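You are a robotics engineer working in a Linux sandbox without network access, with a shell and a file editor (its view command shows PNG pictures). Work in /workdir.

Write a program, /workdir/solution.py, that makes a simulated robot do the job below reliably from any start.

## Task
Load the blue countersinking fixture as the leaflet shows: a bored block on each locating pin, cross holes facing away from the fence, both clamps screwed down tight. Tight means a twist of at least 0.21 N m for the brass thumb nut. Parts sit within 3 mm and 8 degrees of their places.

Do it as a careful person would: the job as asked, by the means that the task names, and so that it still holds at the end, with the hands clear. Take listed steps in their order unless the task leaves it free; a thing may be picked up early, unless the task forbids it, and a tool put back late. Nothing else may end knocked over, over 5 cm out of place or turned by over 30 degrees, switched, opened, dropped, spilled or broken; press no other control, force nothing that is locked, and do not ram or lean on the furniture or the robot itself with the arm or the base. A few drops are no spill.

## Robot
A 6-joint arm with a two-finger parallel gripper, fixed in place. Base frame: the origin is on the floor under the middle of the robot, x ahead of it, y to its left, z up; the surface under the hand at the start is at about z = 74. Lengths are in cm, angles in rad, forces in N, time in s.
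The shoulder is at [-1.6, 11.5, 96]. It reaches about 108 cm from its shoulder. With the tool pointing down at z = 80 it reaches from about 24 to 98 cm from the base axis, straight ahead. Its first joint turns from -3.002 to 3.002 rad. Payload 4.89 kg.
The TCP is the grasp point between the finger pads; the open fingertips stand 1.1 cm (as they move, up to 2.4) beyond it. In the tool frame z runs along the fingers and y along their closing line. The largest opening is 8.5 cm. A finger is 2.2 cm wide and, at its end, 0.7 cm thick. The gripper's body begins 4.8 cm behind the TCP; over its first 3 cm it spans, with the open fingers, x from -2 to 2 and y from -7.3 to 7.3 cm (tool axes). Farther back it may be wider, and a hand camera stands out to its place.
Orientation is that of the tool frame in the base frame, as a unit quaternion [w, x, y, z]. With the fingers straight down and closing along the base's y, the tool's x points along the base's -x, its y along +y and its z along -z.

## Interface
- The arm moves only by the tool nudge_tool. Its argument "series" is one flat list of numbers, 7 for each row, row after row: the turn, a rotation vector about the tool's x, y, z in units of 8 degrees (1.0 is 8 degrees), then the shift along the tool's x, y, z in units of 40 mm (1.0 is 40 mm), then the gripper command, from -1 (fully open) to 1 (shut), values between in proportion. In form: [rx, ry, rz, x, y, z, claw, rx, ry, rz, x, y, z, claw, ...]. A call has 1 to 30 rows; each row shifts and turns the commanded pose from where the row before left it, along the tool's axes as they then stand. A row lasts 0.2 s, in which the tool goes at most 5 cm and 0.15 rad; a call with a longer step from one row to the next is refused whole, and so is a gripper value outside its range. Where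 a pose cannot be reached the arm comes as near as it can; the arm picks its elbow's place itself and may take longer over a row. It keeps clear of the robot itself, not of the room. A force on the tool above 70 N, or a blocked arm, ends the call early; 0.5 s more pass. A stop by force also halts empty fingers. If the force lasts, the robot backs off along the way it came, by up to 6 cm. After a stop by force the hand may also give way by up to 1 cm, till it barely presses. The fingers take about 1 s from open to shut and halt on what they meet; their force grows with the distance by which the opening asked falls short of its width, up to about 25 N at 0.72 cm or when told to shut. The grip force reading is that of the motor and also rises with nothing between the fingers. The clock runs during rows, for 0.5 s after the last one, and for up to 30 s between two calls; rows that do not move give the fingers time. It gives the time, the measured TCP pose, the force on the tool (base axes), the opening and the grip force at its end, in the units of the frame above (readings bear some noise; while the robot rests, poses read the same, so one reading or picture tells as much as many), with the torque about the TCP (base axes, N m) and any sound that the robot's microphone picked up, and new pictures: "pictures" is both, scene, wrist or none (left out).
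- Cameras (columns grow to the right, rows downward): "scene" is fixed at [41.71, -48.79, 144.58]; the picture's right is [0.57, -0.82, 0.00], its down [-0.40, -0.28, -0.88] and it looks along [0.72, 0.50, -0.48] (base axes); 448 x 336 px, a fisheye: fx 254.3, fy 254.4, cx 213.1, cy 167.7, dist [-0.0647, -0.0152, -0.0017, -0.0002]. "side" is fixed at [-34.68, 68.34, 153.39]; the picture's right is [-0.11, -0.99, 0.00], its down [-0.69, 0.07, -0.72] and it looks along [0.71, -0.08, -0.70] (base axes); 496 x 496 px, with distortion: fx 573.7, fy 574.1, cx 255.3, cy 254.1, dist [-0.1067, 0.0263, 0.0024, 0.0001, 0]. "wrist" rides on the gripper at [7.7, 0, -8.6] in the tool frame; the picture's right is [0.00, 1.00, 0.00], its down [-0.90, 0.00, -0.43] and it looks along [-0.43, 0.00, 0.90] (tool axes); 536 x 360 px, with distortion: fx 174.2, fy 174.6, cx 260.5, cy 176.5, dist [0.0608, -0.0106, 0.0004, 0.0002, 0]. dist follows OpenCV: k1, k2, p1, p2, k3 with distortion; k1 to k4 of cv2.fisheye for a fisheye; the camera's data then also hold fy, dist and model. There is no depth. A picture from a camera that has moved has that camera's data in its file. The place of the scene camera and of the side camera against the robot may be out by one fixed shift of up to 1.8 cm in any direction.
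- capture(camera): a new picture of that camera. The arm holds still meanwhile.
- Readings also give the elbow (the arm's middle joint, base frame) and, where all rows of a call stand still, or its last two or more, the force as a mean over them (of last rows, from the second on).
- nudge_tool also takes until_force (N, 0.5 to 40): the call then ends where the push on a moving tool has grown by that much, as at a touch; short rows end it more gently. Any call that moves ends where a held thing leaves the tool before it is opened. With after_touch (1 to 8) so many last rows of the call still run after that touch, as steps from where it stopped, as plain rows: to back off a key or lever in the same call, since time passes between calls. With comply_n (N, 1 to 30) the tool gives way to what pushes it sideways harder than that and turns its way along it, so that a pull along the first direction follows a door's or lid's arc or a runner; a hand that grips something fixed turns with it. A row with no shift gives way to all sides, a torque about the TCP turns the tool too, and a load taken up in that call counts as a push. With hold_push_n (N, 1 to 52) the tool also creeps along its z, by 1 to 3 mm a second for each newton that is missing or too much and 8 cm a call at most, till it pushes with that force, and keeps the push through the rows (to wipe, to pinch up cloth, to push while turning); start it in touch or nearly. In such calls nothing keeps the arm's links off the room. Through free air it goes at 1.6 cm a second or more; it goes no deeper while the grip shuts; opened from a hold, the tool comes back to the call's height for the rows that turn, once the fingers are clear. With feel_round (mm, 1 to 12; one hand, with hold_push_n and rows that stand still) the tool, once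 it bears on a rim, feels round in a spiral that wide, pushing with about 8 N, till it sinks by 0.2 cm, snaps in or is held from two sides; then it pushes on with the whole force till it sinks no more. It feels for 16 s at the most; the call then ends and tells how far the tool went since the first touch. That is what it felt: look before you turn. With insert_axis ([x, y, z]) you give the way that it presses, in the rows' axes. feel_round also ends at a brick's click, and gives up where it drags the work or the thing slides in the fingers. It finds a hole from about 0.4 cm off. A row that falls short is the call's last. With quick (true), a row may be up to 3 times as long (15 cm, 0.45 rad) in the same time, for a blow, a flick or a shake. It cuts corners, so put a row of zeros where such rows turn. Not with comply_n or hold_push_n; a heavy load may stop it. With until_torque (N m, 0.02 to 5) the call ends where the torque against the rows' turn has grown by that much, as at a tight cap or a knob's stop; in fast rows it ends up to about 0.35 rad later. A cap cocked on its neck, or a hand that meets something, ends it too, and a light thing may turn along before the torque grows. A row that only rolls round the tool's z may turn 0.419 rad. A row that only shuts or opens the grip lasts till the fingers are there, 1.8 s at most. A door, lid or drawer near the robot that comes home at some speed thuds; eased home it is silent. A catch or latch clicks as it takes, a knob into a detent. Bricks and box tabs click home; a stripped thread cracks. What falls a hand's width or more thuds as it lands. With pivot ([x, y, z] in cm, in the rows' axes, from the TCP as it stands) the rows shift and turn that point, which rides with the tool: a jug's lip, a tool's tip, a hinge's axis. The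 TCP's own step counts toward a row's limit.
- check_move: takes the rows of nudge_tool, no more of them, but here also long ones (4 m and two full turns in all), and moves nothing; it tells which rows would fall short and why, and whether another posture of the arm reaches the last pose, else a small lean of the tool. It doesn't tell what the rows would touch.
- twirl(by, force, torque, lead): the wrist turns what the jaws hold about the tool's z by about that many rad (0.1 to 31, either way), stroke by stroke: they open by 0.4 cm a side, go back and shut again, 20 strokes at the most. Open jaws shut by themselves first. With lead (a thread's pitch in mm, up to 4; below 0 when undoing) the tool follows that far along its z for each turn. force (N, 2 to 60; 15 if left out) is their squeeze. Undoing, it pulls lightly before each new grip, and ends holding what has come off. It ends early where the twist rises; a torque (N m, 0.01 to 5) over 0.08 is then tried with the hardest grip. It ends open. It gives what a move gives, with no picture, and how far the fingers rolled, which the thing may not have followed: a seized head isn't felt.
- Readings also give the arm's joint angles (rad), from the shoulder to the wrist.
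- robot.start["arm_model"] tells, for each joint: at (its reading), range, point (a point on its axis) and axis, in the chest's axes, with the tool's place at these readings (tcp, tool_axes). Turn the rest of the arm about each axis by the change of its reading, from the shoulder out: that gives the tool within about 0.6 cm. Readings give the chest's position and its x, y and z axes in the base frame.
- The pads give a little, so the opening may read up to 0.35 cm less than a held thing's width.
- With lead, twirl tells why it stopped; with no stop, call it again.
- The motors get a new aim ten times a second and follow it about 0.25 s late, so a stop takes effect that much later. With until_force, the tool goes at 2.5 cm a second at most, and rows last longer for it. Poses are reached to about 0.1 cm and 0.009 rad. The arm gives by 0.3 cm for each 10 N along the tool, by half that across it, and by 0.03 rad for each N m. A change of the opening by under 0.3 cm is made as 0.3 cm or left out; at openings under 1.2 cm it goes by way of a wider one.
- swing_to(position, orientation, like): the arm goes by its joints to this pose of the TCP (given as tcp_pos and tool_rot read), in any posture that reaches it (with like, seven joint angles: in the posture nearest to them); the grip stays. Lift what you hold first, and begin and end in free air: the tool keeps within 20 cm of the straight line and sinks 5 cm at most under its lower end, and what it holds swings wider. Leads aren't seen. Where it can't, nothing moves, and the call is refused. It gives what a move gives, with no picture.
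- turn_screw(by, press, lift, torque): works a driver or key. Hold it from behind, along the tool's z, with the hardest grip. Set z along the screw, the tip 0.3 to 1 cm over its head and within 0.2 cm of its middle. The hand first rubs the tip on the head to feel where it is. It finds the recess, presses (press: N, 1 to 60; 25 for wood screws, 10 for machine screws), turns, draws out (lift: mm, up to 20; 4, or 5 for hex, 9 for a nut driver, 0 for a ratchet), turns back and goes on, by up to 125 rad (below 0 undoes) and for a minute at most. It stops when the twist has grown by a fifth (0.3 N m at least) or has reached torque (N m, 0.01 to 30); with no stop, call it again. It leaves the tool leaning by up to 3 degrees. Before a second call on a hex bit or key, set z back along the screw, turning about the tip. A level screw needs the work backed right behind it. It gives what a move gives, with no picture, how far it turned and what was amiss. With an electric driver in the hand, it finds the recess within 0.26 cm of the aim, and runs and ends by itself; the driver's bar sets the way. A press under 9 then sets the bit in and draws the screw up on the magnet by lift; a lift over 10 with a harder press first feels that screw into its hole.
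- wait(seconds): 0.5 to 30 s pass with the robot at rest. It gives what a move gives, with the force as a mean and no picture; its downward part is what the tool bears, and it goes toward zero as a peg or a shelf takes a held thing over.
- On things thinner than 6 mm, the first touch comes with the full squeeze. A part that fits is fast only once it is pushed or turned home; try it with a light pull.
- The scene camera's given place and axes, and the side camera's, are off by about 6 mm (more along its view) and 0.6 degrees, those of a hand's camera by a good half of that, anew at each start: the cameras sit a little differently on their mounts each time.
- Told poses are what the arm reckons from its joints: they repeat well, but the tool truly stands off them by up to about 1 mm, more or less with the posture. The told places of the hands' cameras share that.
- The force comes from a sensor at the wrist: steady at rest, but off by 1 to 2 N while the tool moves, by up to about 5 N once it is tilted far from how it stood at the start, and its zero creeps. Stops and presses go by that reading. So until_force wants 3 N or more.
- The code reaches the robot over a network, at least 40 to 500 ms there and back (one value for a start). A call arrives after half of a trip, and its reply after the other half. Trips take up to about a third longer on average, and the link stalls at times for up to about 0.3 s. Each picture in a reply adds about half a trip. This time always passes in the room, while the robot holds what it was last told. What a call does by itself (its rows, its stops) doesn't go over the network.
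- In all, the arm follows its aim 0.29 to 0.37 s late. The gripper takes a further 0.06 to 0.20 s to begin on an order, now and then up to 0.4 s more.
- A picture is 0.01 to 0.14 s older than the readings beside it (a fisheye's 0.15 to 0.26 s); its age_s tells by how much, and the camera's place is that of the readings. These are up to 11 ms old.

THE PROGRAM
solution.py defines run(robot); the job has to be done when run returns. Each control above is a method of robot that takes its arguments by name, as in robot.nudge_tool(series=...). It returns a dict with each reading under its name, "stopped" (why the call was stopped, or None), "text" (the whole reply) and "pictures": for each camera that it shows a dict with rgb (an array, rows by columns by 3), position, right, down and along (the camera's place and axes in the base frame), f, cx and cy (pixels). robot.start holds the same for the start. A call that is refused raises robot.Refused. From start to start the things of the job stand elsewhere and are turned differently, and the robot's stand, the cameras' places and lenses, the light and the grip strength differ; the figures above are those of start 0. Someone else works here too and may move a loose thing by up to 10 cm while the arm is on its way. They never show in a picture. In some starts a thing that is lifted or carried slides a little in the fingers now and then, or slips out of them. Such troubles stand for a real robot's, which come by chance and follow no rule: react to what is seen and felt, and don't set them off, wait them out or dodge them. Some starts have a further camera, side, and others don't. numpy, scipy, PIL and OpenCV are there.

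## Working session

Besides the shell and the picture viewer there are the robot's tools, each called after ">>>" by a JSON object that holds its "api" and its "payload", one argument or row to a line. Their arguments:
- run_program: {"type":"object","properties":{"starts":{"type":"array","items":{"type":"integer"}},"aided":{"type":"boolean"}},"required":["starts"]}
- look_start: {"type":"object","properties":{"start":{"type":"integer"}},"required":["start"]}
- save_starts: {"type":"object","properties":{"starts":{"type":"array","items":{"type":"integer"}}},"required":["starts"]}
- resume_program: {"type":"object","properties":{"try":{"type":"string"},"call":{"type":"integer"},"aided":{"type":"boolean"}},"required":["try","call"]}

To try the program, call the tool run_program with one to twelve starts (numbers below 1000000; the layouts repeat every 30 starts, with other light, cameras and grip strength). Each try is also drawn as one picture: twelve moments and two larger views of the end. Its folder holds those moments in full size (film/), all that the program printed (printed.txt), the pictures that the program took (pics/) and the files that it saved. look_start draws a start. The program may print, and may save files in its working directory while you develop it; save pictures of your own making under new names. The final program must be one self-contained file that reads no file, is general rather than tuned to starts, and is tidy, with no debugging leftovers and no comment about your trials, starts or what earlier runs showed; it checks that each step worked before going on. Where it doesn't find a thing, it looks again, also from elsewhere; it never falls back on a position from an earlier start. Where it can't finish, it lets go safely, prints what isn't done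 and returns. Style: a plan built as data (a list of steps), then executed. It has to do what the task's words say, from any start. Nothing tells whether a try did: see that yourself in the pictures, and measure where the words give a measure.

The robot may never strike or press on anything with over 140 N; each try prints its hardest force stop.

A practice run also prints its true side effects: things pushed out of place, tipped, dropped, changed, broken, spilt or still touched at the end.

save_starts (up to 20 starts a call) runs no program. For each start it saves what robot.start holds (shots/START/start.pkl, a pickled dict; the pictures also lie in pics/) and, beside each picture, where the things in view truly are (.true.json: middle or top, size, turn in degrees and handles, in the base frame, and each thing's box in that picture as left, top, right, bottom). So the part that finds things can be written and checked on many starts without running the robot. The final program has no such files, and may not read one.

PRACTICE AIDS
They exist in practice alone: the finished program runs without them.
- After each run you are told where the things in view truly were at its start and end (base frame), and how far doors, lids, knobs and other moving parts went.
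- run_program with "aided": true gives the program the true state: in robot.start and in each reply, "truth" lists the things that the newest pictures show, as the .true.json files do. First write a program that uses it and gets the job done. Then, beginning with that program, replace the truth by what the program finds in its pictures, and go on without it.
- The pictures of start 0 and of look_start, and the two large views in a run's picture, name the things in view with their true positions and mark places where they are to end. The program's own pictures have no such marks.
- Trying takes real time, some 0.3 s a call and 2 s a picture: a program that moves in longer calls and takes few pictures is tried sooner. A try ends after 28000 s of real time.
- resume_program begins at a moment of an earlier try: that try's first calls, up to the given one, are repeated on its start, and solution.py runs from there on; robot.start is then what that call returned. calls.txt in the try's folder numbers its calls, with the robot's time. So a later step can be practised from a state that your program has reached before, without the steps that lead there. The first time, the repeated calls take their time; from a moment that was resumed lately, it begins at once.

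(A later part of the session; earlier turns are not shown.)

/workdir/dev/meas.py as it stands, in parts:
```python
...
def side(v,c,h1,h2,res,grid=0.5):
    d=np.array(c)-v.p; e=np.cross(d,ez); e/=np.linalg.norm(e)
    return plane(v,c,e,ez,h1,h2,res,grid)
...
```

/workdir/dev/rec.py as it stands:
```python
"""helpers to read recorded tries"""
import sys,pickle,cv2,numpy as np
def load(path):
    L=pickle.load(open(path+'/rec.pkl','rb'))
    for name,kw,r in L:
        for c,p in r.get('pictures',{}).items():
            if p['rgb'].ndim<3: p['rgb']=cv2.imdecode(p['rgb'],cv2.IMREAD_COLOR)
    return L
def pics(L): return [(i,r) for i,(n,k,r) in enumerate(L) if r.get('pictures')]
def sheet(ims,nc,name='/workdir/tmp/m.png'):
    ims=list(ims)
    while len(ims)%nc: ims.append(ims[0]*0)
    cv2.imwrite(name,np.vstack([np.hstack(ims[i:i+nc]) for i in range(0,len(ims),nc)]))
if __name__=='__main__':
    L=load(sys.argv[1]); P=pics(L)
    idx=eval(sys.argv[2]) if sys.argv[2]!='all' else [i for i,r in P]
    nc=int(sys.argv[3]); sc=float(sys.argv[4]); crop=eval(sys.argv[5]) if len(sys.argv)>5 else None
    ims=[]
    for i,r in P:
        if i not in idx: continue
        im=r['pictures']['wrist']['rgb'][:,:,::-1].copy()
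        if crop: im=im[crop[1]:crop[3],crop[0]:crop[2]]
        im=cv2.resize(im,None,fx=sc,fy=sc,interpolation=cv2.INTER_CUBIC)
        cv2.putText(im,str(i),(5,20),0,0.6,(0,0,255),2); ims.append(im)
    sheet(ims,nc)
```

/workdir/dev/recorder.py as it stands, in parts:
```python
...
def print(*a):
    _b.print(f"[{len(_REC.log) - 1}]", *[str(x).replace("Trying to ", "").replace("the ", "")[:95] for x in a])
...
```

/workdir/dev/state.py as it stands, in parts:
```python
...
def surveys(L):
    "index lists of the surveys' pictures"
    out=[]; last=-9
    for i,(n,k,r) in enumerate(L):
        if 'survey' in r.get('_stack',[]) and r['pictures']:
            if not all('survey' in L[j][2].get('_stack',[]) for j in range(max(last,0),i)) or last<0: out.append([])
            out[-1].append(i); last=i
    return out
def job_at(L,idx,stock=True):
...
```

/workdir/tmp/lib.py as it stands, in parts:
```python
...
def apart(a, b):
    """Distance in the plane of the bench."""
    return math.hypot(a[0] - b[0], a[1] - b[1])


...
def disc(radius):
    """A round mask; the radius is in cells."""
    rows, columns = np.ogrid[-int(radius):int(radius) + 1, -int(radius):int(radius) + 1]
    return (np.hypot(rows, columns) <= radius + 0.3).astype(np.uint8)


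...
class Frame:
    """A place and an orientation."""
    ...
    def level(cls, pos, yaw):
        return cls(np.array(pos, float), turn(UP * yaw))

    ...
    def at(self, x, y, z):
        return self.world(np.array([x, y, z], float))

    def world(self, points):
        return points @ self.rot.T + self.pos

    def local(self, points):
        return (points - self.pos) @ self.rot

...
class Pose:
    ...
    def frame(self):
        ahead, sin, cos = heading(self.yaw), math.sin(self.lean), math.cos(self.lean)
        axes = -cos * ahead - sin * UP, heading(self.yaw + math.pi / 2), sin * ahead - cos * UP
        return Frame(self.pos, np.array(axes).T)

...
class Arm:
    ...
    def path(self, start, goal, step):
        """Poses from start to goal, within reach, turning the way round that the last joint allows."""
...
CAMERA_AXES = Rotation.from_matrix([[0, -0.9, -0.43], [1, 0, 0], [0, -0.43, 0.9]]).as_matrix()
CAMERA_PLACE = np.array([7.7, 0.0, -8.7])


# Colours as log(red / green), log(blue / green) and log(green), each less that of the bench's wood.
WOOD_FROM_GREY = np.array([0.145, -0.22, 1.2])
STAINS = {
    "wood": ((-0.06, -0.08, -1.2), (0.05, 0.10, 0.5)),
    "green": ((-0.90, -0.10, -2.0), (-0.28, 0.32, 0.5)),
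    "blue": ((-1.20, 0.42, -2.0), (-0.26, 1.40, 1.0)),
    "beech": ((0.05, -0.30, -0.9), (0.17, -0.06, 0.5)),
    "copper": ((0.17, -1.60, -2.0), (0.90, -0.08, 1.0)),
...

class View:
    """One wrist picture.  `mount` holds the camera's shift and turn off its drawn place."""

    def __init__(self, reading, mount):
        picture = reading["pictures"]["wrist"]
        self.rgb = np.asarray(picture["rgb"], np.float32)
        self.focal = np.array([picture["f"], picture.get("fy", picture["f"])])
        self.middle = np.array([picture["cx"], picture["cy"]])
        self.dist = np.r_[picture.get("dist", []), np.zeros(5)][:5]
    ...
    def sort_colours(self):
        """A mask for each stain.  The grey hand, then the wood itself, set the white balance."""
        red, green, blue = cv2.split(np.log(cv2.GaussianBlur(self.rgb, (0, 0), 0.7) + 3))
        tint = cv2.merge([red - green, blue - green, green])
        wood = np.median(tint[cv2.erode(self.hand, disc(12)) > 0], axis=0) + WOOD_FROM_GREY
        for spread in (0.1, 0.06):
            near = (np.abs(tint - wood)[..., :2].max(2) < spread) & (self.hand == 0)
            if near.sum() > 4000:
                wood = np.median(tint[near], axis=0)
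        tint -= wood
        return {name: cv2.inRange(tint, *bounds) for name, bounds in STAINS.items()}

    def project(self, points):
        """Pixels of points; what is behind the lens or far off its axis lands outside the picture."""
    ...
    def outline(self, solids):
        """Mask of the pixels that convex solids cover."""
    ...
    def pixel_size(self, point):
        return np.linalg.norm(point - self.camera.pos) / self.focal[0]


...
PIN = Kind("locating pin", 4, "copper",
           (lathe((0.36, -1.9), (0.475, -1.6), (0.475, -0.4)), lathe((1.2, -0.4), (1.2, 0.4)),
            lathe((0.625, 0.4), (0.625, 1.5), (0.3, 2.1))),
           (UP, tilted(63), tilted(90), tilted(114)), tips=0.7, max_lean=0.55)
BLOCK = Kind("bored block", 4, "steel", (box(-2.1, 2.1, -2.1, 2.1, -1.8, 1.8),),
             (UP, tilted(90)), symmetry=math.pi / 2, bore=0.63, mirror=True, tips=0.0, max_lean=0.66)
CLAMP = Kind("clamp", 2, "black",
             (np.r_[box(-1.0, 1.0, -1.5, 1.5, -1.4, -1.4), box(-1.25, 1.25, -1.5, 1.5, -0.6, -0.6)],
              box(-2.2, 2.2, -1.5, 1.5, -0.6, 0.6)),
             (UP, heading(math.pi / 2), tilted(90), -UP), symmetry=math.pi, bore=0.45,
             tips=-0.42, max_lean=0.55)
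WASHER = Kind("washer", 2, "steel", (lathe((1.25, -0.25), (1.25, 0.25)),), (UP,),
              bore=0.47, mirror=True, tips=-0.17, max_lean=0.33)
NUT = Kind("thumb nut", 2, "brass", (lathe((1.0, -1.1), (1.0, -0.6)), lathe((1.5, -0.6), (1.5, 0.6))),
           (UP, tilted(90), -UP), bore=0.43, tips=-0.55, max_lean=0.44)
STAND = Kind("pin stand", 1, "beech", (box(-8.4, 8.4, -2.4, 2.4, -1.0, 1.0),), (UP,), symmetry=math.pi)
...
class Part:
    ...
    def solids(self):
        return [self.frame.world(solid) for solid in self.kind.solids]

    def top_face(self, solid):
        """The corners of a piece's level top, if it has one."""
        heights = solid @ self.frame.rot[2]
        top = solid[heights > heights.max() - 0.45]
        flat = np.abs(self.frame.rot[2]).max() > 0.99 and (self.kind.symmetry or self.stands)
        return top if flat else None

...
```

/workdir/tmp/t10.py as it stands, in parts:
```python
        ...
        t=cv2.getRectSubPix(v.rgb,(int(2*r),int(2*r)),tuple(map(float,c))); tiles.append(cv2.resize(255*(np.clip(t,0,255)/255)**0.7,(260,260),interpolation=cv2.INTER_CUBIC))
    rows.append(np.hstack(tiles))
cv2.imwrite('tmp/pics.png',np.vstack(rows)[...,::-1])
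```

View /workdir/tmp/pics.png

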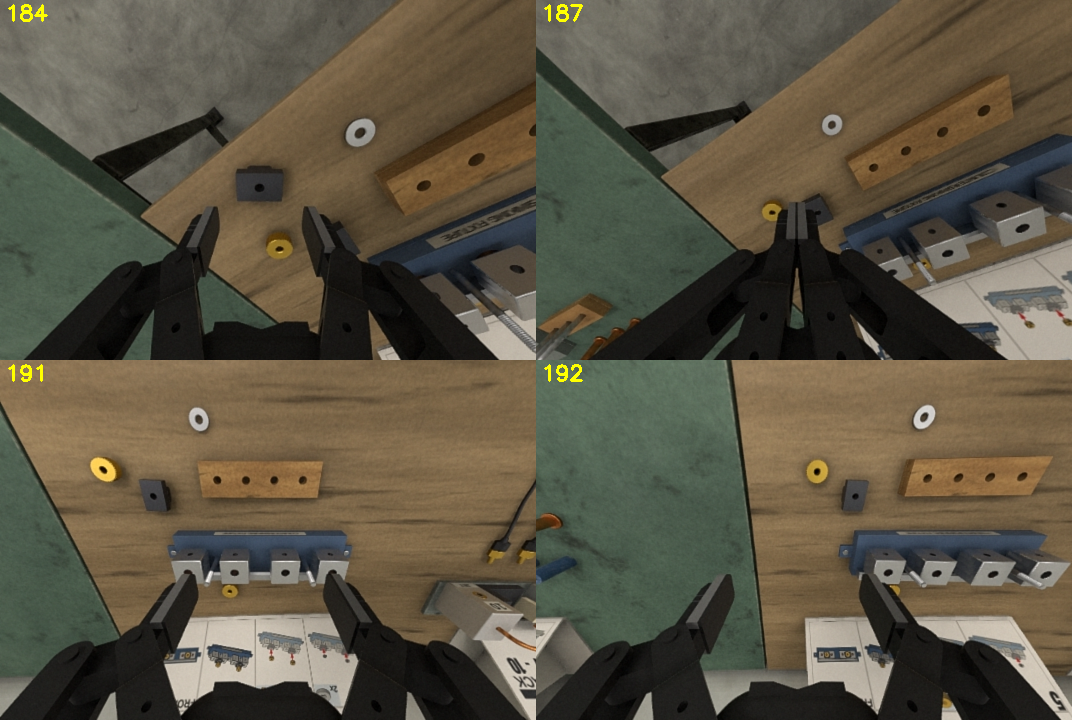

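```bash
cd /workdir && sed -i 's/    rows.append(np.hstack(tiles))/    rows.append(np.hstack(tiles+[0*tiles[0]]*(4-len(tiles))))/' tmp/t10.py && python3 tmp/t10.py >/dev/null
```

```text
[ WARN:0@16.317] global loadsave.cpp:1063 imwrite_ Unsupported depth image for selected encoder is fallbacked to CV_8U.
```

View /workdir/tmp/pics.png

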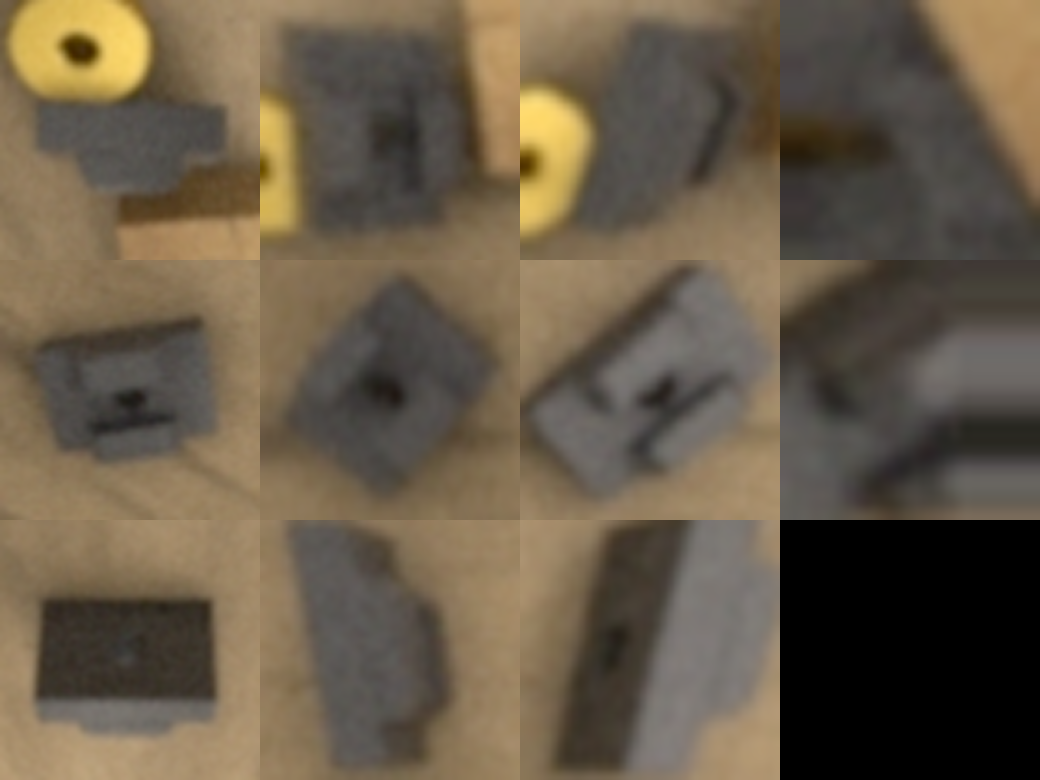

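```bash
cd /workdir && cat > tmp/t11.py <<'EOF'
import sys; sys.path[:0]=['/workdir/dev']
from state import *
import lib
def tint_of(v):
    red, green, blue = cv2.split(np.log(cv2.GaussianBlur(v.rgb, (0, 0), 0.7) + 3))
    tint = cv2.merge([red - green, blue - green, green])
    wood = np.median(tint[cv2.erode(v.hand, disc(12)) > 0], axis=0) + WOOD_FROM_GREY
    for spread in (0.1, 0.06):
        near = (np.abs(tint - wood)[..., :2].max(2) < spread) & (v.hand == 0)
        if near.sum() > 4000: wood = np.median(tint[near], axis=0)
    return tint-wood
q=lambda a,ps=(5,50,95): '/'.join(f'{x:.2f}' for x in np.percentile(a,ps)) if len(a) else '-'
for run in sorted(glob.glob('runs/023_*'))+sorted(glob.glob('runs/022_*'))[:6]:
    L=load(run); side=[];fr=[];top=[]
    for i,(n,k,r) in enumerate(L):
        if r.get('pictures') and ('confirm' in r.get('_stack',[]) and 'clamp' in r['_step'] or 'survey' in r.get('_stack',[]) and i<22):
            v=View(r,r['_mount']); t=None
            for tr in r['truth']:
                if tr['name']=='bridge clamp' and tr.get('tilt',0)==0 and tr['centre'][2]<75.3:
                    p=Part(CLAMP,Frame.level(np.array(tr['centre'])+[0,0,0.4],math.radians(tr['yaw'])))
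                    if v.pixel_size(p.pos)>0.22: continue
                    if t is None: t=tint_of(v)
                    m=v.outline(p.solids); tp=v.outline([p.frame.world(p.top_face(CLAMP.solids[1]))])
                    ok=v.hand==0
                    side.append(t[(cv2.erode(m,disc(1))>0)&(cv2.dilate(tp,disc(1))==0)&ok]); top.append(t[(cv2.erode(tp,disc(1))>0)&ok])
                    fr.append(t[(cv2.dilate(m,disc(6))>0)&(cv2.dilate(m,disc(2))==0)&ok])
    s,f,tp=map(np.concatenate,(side,fr,top))
    print(run[5:],'side rg',q(s[:,0]),'bg',q(s[:,1]),'g',q(s[:,2]),'| top g',q(tp[:,2]),'| fringe g',q(f[:,2],(2,10,50)))
L=load('runs/023_start31'); v=View(L[269][2],L[269][2]['_mount']); t=tint_of(v); c=v.project(Frame.level(*L[269][2]['_fix']).at(-15.5,-16.8,1.2)).astype(int)
print(t[c[1]-10:c[1]+10:4,c[0]-10].round(2))
EOF
python3 tmp/t11.py
```

```text
023_start31 side rg -0.11/-0.04/0.02 bg -0.00/0.12/0.25 g -1.28/-1.04/-0.56 | top g -0.84/-0.58/-0.25 | fringe g -0.47/-0.37/-0.18
023_start33 side rg -0.11/-0.04/0.01 bg 0.02/0.11/0.23 g -1.30/-1.02/-0.62 | top g -0.78/-0.38/-0.17 | fringe g -0.50/-0.40/-0.17
023_start34 side rg -0.15/-0.06/-0.00 bg 0.04/0.16/0.28 g -1.66/-1.15/-0.61 | top g -0.87/-0.51/-0.19 | fringe g -0.66/-0.48/-0.20
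023_start37 side rg -0.11/-0.04/0.00 bg 0.01/0.12/0.24 g -1.74/-1.01/-0.59 | top g -0.93/-0.59/-0.12 | fringe g -0.73/-0.48/-0.13
023_start39 side rg -0.18/-0.09/0.00 bg 0.01/0.22/0.32 g -1.60/-0.80/0.53 | top g -0.94/-0.56/-0.39 | fringe g -0.72/-0.51/-0.24
023_start40 side rg -0.09/-0.03/0.03 bg -0.06/0.09/0.21 g -1.56/-1.33/-0.69 | top g -1.03/-0.55/-0.09 | fringe g -0.67/-0.49/-0.20
023_start50 side rg -0.13/-0.06/0.01 bg 0.03/0.16/0.29 g -1.38/-1.15/-0.66 | top g -0.94/-0.54/-0.39 | fringe g -0.47/-0.34/-0.17
023_start56 side rg -0.12/-0.06/-0.00 bg 0.02/0.16/0.28 g -1.31/-0.97/-0.57 | top g -0.99/-0.66/-0.44 | fringe g -0.64/-0.41/-0.19
023_start57 side rg -0.11/-0.07/-0.01 bg 0.04/0.18/0.25 g -1.31/-1.12/-0.69 | top g -1.18/-0.42/0.38 | fringe g -0.60/-0.39/-0.16
023_start59 side rg -0.11/-0.04/-0.00 bg 0.01/0.09/0.24 g -1.23/-1.03/-0.55 | top g -0.88/-0.53/-0.06 | fringe g -0.55/-0.32/-0.12
023_start84 side rg -0.12/-0.06/-0.01 bg 0.05/0.18/0.27 g -1.32/-1.05/-0.64 | top g -0.94/-0.34/-0.17 | fringe g -0.51/-0.39/-0.15
023_start88 side rg -0.09/-0.04/0.01 bg 0.03/0.13/0.23 g -1.26/-0.96/-0.66 | top g -0.89/-0.54/-0.26 | fringe g -0.58/-0.44/-0.19
022_start30 side rg -0.14/-0.05/0.00 bg 0.02/0.14/0.24 g -1.45/-1.16/-0.40 | top g -0.89/-0.38/-0.16 | fringe g -0.59/-0.34/-0.13
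022_start32 side rg -0.13/-0.06/-0.00 bg 0.03/0.17/0.28 g -1.37/-1.06/-0.72 | top g -1.01/-0.51/-0.20 | fringe g -0.88/-0.42/-0.18
022_start36 side rg -0.12/-0.06/0.00 bg 0.01/0.15/0.27 g -1.48/-1.03/-0.58 | top g -0.90/-0.56/-0.28 | fringe g -0.52/-0.38/-0.19
022_start38 side rg -0.13/-0.05/-0.00 bg 0.02/0.15/0.28 g -1.29/-1.06/-0.49 | top g -0.96/-0.53/-0.27 | fringe g -0.56/-0.42/-0.21
022_start41 side rg -0.08/-0.03/0.02 bg -0.02/0.09/0.21 g -1.45/-1.02/-0.49 | top g -0.88/-0.38/-0.32 | fringe g -0.53/-0.39/-0.09
022_start43 side rg -0.09/-0.03/0.00 bg 0.02/0.09/0.22 g -1.19/-0.96/-0.44 | top g -0.88/-0.50/-0.28 | fringe g -0.41/-0.30/-0.10
[[-0.1   0.14 -1.35]
 [-0.09  0.13 -1.34]
 [-0.06  0.1  -1.37]
 [ 0.02  0.21 -1.39]
 [-0.08  0.12 -1.34]]
```

```bash
cd /workdir && cp tmp/lib.py tmp/lib_old.py && python3 - <<'EOF'
p='src/30_camera.py'; s=open(p).read()
a=s.index('STAINS = {'); b=s.index('class View')
s=s[:a]+'''STAINS = (
    ("wood", (-0.06, -0.08, -1.2), (0.05, 0.10, 0.5)),
    ("green", (-0.90, -0.10, -2.0), (-0.28, 0.32, 0.5)),
    ("blue", (-1.20, 0.42, -2.0), (-0.26, 1.40, 1.0)),
    ("beech", (0.05, -0.30, -0.9), (0.17, -0.06, 0.5)),
    ("copper", (0.17, -1.60, -2.0), (0.90, -0.08, 1.0)),
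    ("brass", (-0.15, -1.60, -1.2), (0.16, -0.28, 1.0)),
    ("steel", (-0.27, 0.15, -0.15), (-0.08, 0.44, 1.5)),
    ("black", (-0.30, 0.15, -2.0), (-0.08, 0.55, -0.1)),
    ("black", (-0.30, 0.02, -2.0), (0.04, 0.55, -0.75)),  # upright faces, lit by the bench
)


'''+s[b:]
old='''        tint -= wood
        return {name: cv2.inRange(tint, *bounds) for name, bounds in STAINS.items()}
'''
assert old in s
s=s.replace(old,'''        stains = {}
        for name, low, high in STAINS:
            stains[name] = stains.get(name, 0) | cv2.inRange(tint - wood, low, high)
        return stains
''').replace('CAMERA_PLACE = np.array([7.7, 0.0, -8.7])\n\n\n','CAMERA_PLACE = np.array([7.7, 0.0, -8.7])\n\n')
open(p,'w').write(s)
EOF
sh build.sh; python3 tmp/t10.py 2>/dev/null
cat > tmp/t12.py <<'EOF'
"score all surveys against the truth"
import sys,os; sys.path[:0]=['/workdir/dev']
from state import *
import lib
if sys.argv[1]=='old': lib.STAINS=lib.STAINS[:-1]
NAMES={'locating pin':PIN,'bored steel block':BLOCK,'bridge clamp':CLAMP,'thick washer':WASHER,'brass thumb nut':NUT}
out=[]
for run in sorted(sum((glob.glob(f'runs/{n}_*') for n in sys.argv[2:]),[])):
    L=load(run)
    for si,idx in enumerate(surveys(L)[:6]):
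        try: job=job_at(L,idx)
        except Exception as e: print(run,si,e); continue
        f=job.fixture; used=set()
        for t in job.truth:
            if t['name'] not in NAMES or t['centre'][2]<70: continue
            kind=NAMES[t['name']]; c=np.array(t['centre'])
            if any(p.kind is kind and apart(p.pos,c)<0.5 for p in job.fitted.values()): continue
            m=[p for p in job.loose if p.kind is kind and apart(p.pos,c)<1.5]
            used|={id(p) for p in m}
            out.append((run[5:],idx[0],kind.name,t.get('tilt',0),tuple(f.local(c).round(1)),(math.degrees(m[0].frame.tilt),m[0].match,apart(m[0].pos,c)) if m else None))
        for p in job.loose:
            if id(p) not in used and p.kind is not STAND: out.append((run[5:],idx[0],p.kind.name,None,tuple(f.local(p.pos).round(1)),(math.degrees(p.frame.tilt),p.match,0)))
pickle.dump(out,open(f'tmp/score_{sys.argv[1]}.pkl','wb'))
EOF
(OMP_NUM_THREADS=1 timeout 560 python3 tmp/t12.py old 021 022 023 &  OMP_NUM_THREADS=1 timeout 560 python3 tmp/t12.py new 021 022 023; wait)
```

```text
1621 tmp/lib.py
survey: clamp(11.2 -11.0 1.4) t0 az83 m0.30
   far (11.2 -11.0 1.4) t0 az83 0.77x0.48 | (11.3 -10.9 1.5) t90 az-16 0.80x0.32 | (10.9 -10.9 2.2) t90 az-14 0.75x0.33 | (11.3 -10.8 0.6) t180 az90 0.77x0.40
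   close (11.7 -10.8 1.4) t0 az-140 0.71x0.38 | (12.6 -10.8 1.5) t90 az-61 0.73x0.30 | (12.4 -10.9 2.2) t90 az117 0.61x0.24 | (11.1 -10.9 0.6) t180 az-143 0.75x0.26
   both (11.1 -10.9 1.4) t0 az78 0.72x0.34 | (11.3 -10.9 1.5) t90 az-20 0.70x0.31 | (10.8 -11.4 2.2) t90 az-11 0.60x0.27 | (11.1 -10.9 0.6) t180 az-142 0.75x0.29
survey: clamp(-14.8 -11.6 0.6) t180 az44 m0.44
   far (-14.7 -11.6 1.4) t0 az48 0.81x0.34 | (-14.1 -12.0 1.5) t90 az-49 0.80x0.34 | (-14.1 -12.1 2.2) t90 az-43 0.73x0.30 | (-14.8 -11.6 0.6) t180 az44 0.83x0.51
   close (-14.7 -11.7 1.4) t0 az48 0.81x0.37 | (-14.3 -12.0 1.5) t90 az-42 0.87x0.46 | (-14.4 -12.2 2.2) t90 az-35 0.83x0.28 | (-14.7 -11.6 0.6) t180 az44 0.87x0.49
   both (-14.7 -11.6 1.4) t0 az49 0.81x0.35 | (-14.3 -11.9 1.5) t90 az-43 0.80x0.35 | (-14.5 -12.3 2.2) t90 az-50 0.73x0.28 | (-14.8 -11.6 0.6) t180 az43 0.86x0.51
survey: clamp(-15.1 -16.7 1.5) t90 az0 m0.53
   far (-15.7 -16.8 1.4) t0 az91 0.69x0.42 | (-15.1 -16.7 1.5) t90 az0 0.84x0.63 | (-15.2 -16.8 2.2) t90 az24 0.71x0.18 | (-15.6 -16.8 0.6) t180 az90 0.71x0.31
   close (-16.3 -16.6 1.4) t0 az81 0.87x0.32 | (-15.9 -16.7 1.5) t90 az178 0.87x0.35 | (-14.1 -16.7 2.2) t90 az143 0.69x0.28 | (-17.1 -16.4 0.6) t180 az83 0.84x0.38
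   both (-15.7 -16.8 1.4) t0 az91 0.74x0.34 | (-15.1 -16.7 1.5) t90 az1 0.85x0.59 | (-15.0 -16.6 2.2) t90 az28 0.65x0.18 | (-16.1 -16.9 0.6) t180 az97 0.71x0.27
```

```bash
cd /workdir && cat > tmp/t13.py <<'EOF'
import pickle,sys,numpy as np
for nm in sys.argv[1:]:
    R=pickle.load(open(f'tmp/score_{nm}.pkl','rb')); print('==',nm,len(R))
    for k in ('locating pin','bored block','clamp','washer','thumb nut'):
        up=[r[5][1] for r in R if r[2]==k and r[3] is not None and r[3]<5 and r[5] and r[5][0]<5]
        ly=[r[5][1] for r in R if r[2]==k and r[3] is not None and r[3]>=5 and r[5]]
        print(k,'upright',len(up),np.percentile(up,(0,2,10,50)).round(2),'lying',len(ly),np.percentile(ly,(0,50,100)).round(2) if ly else '')
    for r in R:
        if r[3] is None or r[5] is None or abs(r[5][0]-r[3])>12: print('  ',r[0],r[1],r[2][-5:],r[3],[float(x) for x in r[4]],r[5] and np.round(r[5],2))
EOF
python3 tmp/t13.py old new
```

```text
Traceback (most recent call last):
  File "/workdir/tmp/t13.py", line 3, in <module>
    R=pickle.load(open(f'tmp/score_{nm}.pkl','rb')); print('==',nm,len(R))
                  ~~~~^^^^^^^^^^^^^^^^^^^^^^^^^^^^
FileNotFoundError: [Errno 2] No such file or directory: 'tmp/score_old.pkl'
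```

```bash
cd /workdir && (OMP_NUM_THREADS=1 OPENBLAS_NUM_THREADS=1 python3 tmp/t12.py old 021 023 &  OMP_NUM_THREADS=1 OPENBLAS_NUM_THREADS=1 python3 tmp/t12.py new 021 023; wait); python3 tmp/t13.py old new
```

```text
Still running in the background as job /tmp/bash_jobs.1000/9fe0df1a8e70 (pid 7554).
```

```bash
cat /tmp/bash_jobs.1000/9fe0df1a8e70/stdout | cut -c1-140
```

```text
== old 885
locating pin upright 108 [0.43 0.47 0.53 0.65] lying 44 [0.37 0.54 0.72]
bored block upright 263 [0.42 0.46 0.53 0.66] lying 0 
clamp upright 145 [0.37 0.43 0.49 0.63] lying 0 
washer upright 157 [0.54 0.57 0.69 0.77] lying 0 
thumb nut upright 168 [0.43 0.5  0.58 0.68] lying 0 
   023_start31 24 g pin 63 [-24.0, -19.7, 1.3] [1.14e+02 4.60e-01 8.00e-02]
   023_start31 81 g pin 63 [-14.9, -17.8, 1.3] [114.     0.43   0.15]
   023_start59 14 g pin 114 [4.9, -5.9, 1.2] [63.    0.53  0.09]
== new 885
locating pin upright 108 [0.43 0.47 0.53 0.65] lying 44 [0.37 0.54 0.72]
bored block upright 263 [0.42 0.46 0.53 0.66] lying 0 
clamp upright 145 [0.4  0.47 0.52 0.7 ] lying 0 
washer upright 157 [0.54 0.57 0.69 0.77] lying 0 
thumb nut upright 168 [0.43 0.5  0.58 0.68] lying 0 
   023_start31 24 g pin 63 [-24.0, -19.7, 1.3] [1.14e+02 4.60e-01 8.00e-02]
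   023_start31 81 g pin 63 [-14.9, -17.8, 1.3] [114.     0.43   0.15]
   023_start59 14 g pin 114 [4.9, -5.9, 1.2] [63.    0.53  0.09]
```

```bash
cd /workdir; ls; wc -l src/*.py; cat build.sh; cat src/10_head.py src/20_arm.py
```

```text
build.sh
dev
pics
runs
shots
solution.py
src
src_v1
src_v2
src_v3
start0
tmp
  160 src/10_head.py
  206 src/20_arm.py
  197 src/30_camera.py
  294 src/40_parts.py
  240 src/50_plan.py
  524 src/60_job.py
 1621 total
cd /workdir; cat src/*.py > tmp/lib.py; cat src/*.py dev/recorder.py > solution.py; python3 -c "import solution"; python3 -m pyflakes tmp/lib.py 2>/dev/null; wc -l tmp/lib.py
"""Load the countersinking fixture: pins, blocks, clamps, washers, thumb nuts.

Everything is found with the wrist camera, whose mount is first calibrated on
the four holes of the fixture.  Lengths are in cm, angles in rad, forces in N.
"""
import contextlib
import itertools
import math
from dataclasses import dataclass, replace
from functools import cached_property, lru_cache

import cv2
import numpy as np
from scipy.optimize import least_squares
from scipy.spatial.transform import Rotation

UP = np.array([0.0, 0.0, 1.0])
BENCH_GUESS = 74.0

# The fixture's frame lies on the bench under its middle: x along the holes, y toward the fence.
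HOLES_X = (-10.6, -3.8, 3.8, 10.6)
STUDS_X = (-7.2, 7.2)
HOLE_RADIUS = 0.5
PLATE_TOP = 2.2
STUD_TOP = 9.2


class Trouble(Exception):
    """An attempt went wrong."""


# --------------------------------------------------------------------------- geometry

def wrap(angle, period=2 * math.pi):
    return (angle + period / 2) % period - period / 2


def heading(yaw):
    return np.array([math.cos(yaw), math.sin(yaw), 0.0])


def turn(rotvec):
    return Rotation.from_rotvec(rotvec).as_matrix()


def rotvec_of(matrix):
    return Rotation.from_matrix(matrix).as_rotvec()


def apart(a, b):
    """Distance in the plane of the bench."""
    return math.hypot(a[0] - b[0], a[1] - b[1])


def box(x0, x1, y0, y1, z0, z1):
    return np.array(list(itertools.product((x0, x1), (y0, y1), (z0, z1))))


def ring(radius, z, count=24):
    angles = np.arange(count) * 2 * math.pi / count
    return np.c_[radius * np.cos(angles), radius * np.sin(angles), np.full(count, z)]


def lathe(*profile):
    """A round solid from (radius, z) pairs."""
    return np.concatenate([ring(radius, z) for radius, z in profile])


def disc(radius):
    """A round mask; the radius is in cells."""
    rows, columns = np.ogrid[-int(radius):int(radius) + 1, -int(radius):int(radius) + 1]
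    return (np.hypot(rows, columns) <= radius + 0.3).astype(np.uint8)


def paint(mask, pixels, value=1):
    """Fill the convex hull of some pixels."""
    hull = cv2.convexHull(np.round(pixels * 8).astype(np.int32))
    cv2.fillConvexPoly(mask, hull, value, shift=3)


def grid(centre, across, up, half_across, half_up, step):
    """Points of a plane patch as a picture: columns run along `across`, rows along `up`."""
    a = np.arange(-round(half_across / step), round(half_across / step) + 1) * step
    b = np.arange(-round(half_up / step), round(half_up / step) + 1) * step
    return centre + a[None, :, None] * across + b[:, None, None] * up


def level_grid(centre, half, step):
    return grid(centre, heading(0), heading(math.pi / 2), half, half, step)


@dataclass(frozen=True)
class Frame:
    """A place and an orientation."""
    pos: np.ndarray
    rot: np.ndarray

    @classmethod
    def level(cls, pos, yaw):
        return cls(np.array(pos, float), turn(UP * yaw))

    @property
    def yaw(self):
        return math.atan2(self.rot[1, 0], self.rot[0, 0])

    @property
    def tilt(self):
        return math.acos(np.clip(self.rot[2, 2], -1, 1))

    def at(self, x, y, z):
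        return self.world(np.array([x, y, z], float))

    def world(self, points):
        return points @ self.rot.T + self.pos

    def local(self, points):
        return (points - self.pos) @ self.rot

    def times(self, other):
        return Frame(self.world(other.pos), self.rot @ other.rot)

    def inverse(self):
        return Frame(-self.pos @ self.rot, self.rot.T)

    def moved(self, step):
        """Shifted by step[:3] and turned about its own origin by step[3:]."""
        return Frame(self.pos + step[:3], turn(step[3:]) @ self.rot)


@dataclass(frozen=True)
class Pose:
    """A pose of the tool with a level closing line.

    The wrist camera looks toward `yaw`; `lean` swings the fingers that way.
    """
    pos: np.ndarray
    yaw: float
    lean: float = 0.0

    @classmethod
    def of(cls, frame):
        closing, fingers = frame.rot[:, 1], frame.rot[:, 2]
        yaw = math.atan2(-closing[0], closing[1])
        return cls(frame.pos, yaw, math.atan2(fingers @ heading(yaw), -fingers[2]))

    @cached_property
    def frame(self):
        ahead, sin, cos = heading(self.yaw), math.sin(self.lean), math.cos(self.lean)
        axes = -cos * ahead - sin * UP, heading(self.yaw + math.pi / 2), sin * ahead - cos * UP
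        return Frame(self.pos, np.array(axes).T)

    def shifted(self, by):
        return replace(self, pos=self.pos + by)

    def raised(self, by):
        return self.shifted(UP * by)

    def at_height(self, z):
        return self.raised(z - self.pos[2])


# --------------------------------------------------------------------------- arm and hand

FULL_OPENING = 8.5


def fingertip(opening):
    """How far the fingertips stand beyond the TCP; the fingers swing on parallel links."""
    return math.sqrt(5.715 ** 2 - (opening / 2 - 0.65) ** 2) - 3.31


def finger_solids(opening):
    """The two fingers as convex solids in the tool frame."""
    y, z = opening / 2, fingertip(opening)
    right = [box(-1.1, 1.1, y, y + 0.75, z - 3.9, z),
             box(-0.8, 0.8, y + 0.7, y + 1.45, z - 3.9, z - 0.7),
             np.r_[box(-1.4, 1.4, y, y + 1.5, z - 4.0, z - 3.8),
                   box(-1.9, 1.9, y, y + 3.2, z - 5.6, z - 4.6)],
             np.r_[box(-1.4, 1.4, y + 1.6, y + 3.2, z - 5.6, z - 4.6),
                   box(-1.4, 1.4, 5.4, 7.1, -9.6, -7.4)],
             np.r_[box(-1.95, 1.95, y, y + 1.5, z - 5.6, z - 4.6),
                   box(-1.95, 1.95, 0.6, 2.0, -8.6, -7.4)]]
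    return right + [solid * [1, -1, 1] for solid in right]


PALM = np.r_[box(-1.9, 1.9, -2.3, 2.3, -6.0, -5.4), ring(4.2, -8.6, 12)]
BODY = [PALM, np.r_[ring(4.2, -8.6, 12), ring(4.6, -15, 12)], np.r_[ring(4.6, -15, 12), ring(5.5, -28, 12)],
        box(-5.4, 0, -2.5, 2.5, -13, -8), box(4, 10.1, -1.6, 1.6, -12, -8.1)]


def filled(solids, spacing):
    """Points all over some convex solids."""
    points = np.concatenate([np.linspace(a, b, math.ceil(np.linalg.norm(b - a) / spacing) + 2)
                             for solid in solids for a, b in itertools.combinations(solid, 2)])
    points = np.concatenate([*solids, points])
    return points[np.unique(np.round(points / spacing), axis=0, return_index=True)[1]]


@lru_cache(maxsize=None)
def hand_points(*openings):
    """Points of the hand in the tool frame, with its fingers at each of the openings."""
    fingers = [solid for opening in openings for solid in finger_solids(opening)]
    return np.concatenate([*fingers, filled(fingers, 0.6), body_points()])


@lru_cache(maxsize=None)
def body_points():
    return filled(BODY, 1.5)


class Arm:
    """Moves the tool in the base frame.

    The robot takes steps relative to its commanded pose, which it never tells.  That pose is
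    tracked here, and a small Kalman filter corrects it from the readings.
    """
    REACH_NOISE = np.array([0.045] * 3 + [0.0035] * 3)

    def __init__(self, robot):
        self.robot = robot
        self.reading = robot.start
        self.grip = -1.0
        model = robot.start["arm_model"]
        point, axis = np.array(model["point"]), np.array(model["axis"])
        self.base = point[0] + robot.start["chest position"]
        self.stretch = sum(np.linalg.norm(np.cross(b - a, axis[1]))
                           for a, b in ((point[1], point[3]), (point[3], point[4])))
        self.side_offset = (point[6] - point[0]) @ axis[1]
        self.wrist_link = abs((point[6] - point[4]) @ axis[5])
        self.tool_length = abs((model["tcp"] - point[5]) @ axis[6])
        self.resync()

    @property
    def tool(self):
        w, x, y, z = self.reading["tool_rot"]
        return Frame(np.array(self.reading["tcp_pos"], float),
                     Rotation.from_quat([x, y, z, w]).as_matrix())

    @property
    def opening(self):
        return self.reading["width"]

    @property
    def torque(self):
        """The twist that the hand exerts, clockwise from above."""
        return self.reading["torque"][2]

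    @property
    def pose(self):
        """The commanded pose."""
        return Pose.of(self.aim)

    def resync(self):
        self.aim = self.tool
        self.doubt = np.diag(self.REACH_NOISE ** 2)

    def bearing(self, pose):
        """The first joint's angle at a pose, and the wrist's place from the shoulder."""
        wrist = pose.pos - self.tool_length * pose.frame.rot[:, 2] - self.base
        radius = max(math.hypot(*wrist[:2]), self.side_offset)
        return math.atan2(wrist[1], wrist[0]) - math.asin(self.side_offset / radius), wrist

    def roll(self, pose):
        return wrap(pose.yaw - self.bearing(pose)[0])

    def posture(self, pose):
        """How far the arm is stretched at a pose, how high its forearm ends, and its last joint's angle."""
        bearing, wrist = self.bearing(pose)
        rot = pose.frame.rot
        link = np.cross(rot[:, 2], heading(bearing + math.pi / 2))
        link /= np.linalg.norm(link)
        forearm_end = wrist - self.wrist_link * link
        return (math.hypot(forearm_end @ heading(bearing), forearm_end[2]), self.base[2] + forearm_end[2],
                math.atan2(rot[:, 1] @ link, -rot[:, 0] @ link))

    def can_reach(self, pose):
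        stretch, height, last_joint = self.posture(pose)
        return (24 < stretch < self.stretch - 0.8 and height > BENCH_GUESS + 15
                and abs(last_joint) < 2.9 and abs(self.bearing(pose)[0]) < 1.8)

    def within_reach(self, pose):
        """The pose, drawn in toward the robot as far as it has to be."""
        for _ in range(5):
            excess = self.posture(pose)[0] - self.stretch + 0.4
            if excess < 0.02:
                break
            pose = pose.shifted(-excess * heading(self.bearing(pose)[0]))
        return pose

    def path(self, start, goal, step):
        """Poses from start to goal, within reach, turning the way round that the last joint allows."""
        swing = wrap(self.bearing(goal)[0] - self.bearing(start)[0])
        by_yaw = swing + self.roll(goal) - self.roll(start)
        by_lean, way = goal.lean - start.lean, goal.pos - start.pos
        sway = self.tool_length * math.hypot(by_lean, by_yaw * max(abs(start.lean), abs(goal.lean)))
        count = math.ceil(max(np.linalg.norm(way) / step, (np.linalg.norm(way) + sway) / 4.0,
                              math.hypot(by_yaw, by_lean) / 0.135, 1e-6))
        return [self.within_reach(Pose(start.pos + share * way, start.yaw + share * by_yaw,
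                                       start.lean + share * by_lean))
                for share in np.arange(1, count + 1) / count]

    def move(self, *goals, step=4.0, opening=None, rest=0, picture=False, **options):
        """Go from goal to goal in straight lines; returns why the move stopped early, or None."""
        if opening is not None:
            self.grip = float(np.clip(1 - 2 * opening / FULL_OPENING, -1, 1))
        poses = [self.pose]
        for goal in goals:
            poses += poses[-1:] * (len(poses) > 1) + self.path(poses[-1], goal, step)
        frames = [pose.frame for pose in poses[1:]] or [self.aim]
        frames += frames[-1:] * rest
        while frames:
            chunk, frames = frames[:30], frames[30:]
            if picture and not frames:
                options["pictures"] = "wrist"
            stopped = self.send(chunk, **options)
            if stopped:
                return stopped
        return None

    def twist(self, centre, angle, rows, **options):
        """Turn the hand clockwise about the upright through a point."""
        turns = [turn(-UP * angle * share) for share in np.arange(1, rows + 1) / rows]
        return self.send([Frame(centre + by @ (self.aim.pos - centre), by @ self.aim.rot)
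                          for by in turns], **options)

    def send(self, frames, **options):
        start, series = self.aim, []
        for before, after in zip([start] + frames, frames):
            series += [*rotvec_of(before.rot.T @ after.rot) / math.radians(8),
                       *before.local(after.pos) / 4.0, self.grip]
        try:
            self.reading = self.robot.nudge_tool(series=[float(v) for v in series], **options)
        except self.robot.Refused as refusal:
            raise Trouble(f"a move was refused: {refusal}") from refusal
        stopped = self.reading["stopped"] or next(
            (key for key in self.reading if key.startswith("out of reach")), None)
        if stopped and "on the row's line" in stopped and np.allclose(
                start.rot, frames[-1].rot, atol=0.01):
            line = frames[-1].pos - start.pos
            line /= max(np.linalg.norm(line), 1e-9)
            self.aim = Frame(start.pos + line * (line @ (self.tool.pos - start.pos)), frames[-1].rot)
            self.doubt[:3, :3] += np.outer(line, line) * 0.05 ** 2
        elif stopped or "hold_push_n" in options or "comply_n" in options:
            self.resync()
        else:
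            self.aim = frames[-1]
            if np.linalg.norm(self.aim.pos - start.pos) > 2.0 and "until_force" not in options:
                self.correct(self.aim.pos - start.pos)
        return stopped

    def correct(self, way):
        """Learn from where a free move ended how the commanded pose differs from the tracked one."""
        spread = np.eye(6)
        spread[:3, 3:] = np.cross(np.eye(3), way).T
        self.doubt = spread @ self.doubt @ spread.T + np.diag((self.REACH_NOISE / 30) ** 2)
        tool = self.tool
        miss = np.r_[tool.pos - self.aim.pos, rotvec_of(tool.rot @ self.aim.rot.T)]
        noise = np.diag(self.REACH_NOISE ** 2)
        if miss @ np.linalg.solve(self.doubt + noise, miss) > 60:
            self.resync()
            return
        gain = self.doubt @ np.linalg.inv(self.doubt + noise)
        change = gain @ miss
        self.aim = Frame(self.aim.pos + change[:3], turn(change[3:]) @ self.aim.rot)
        self.doubt -= gain @ self.doubt
```

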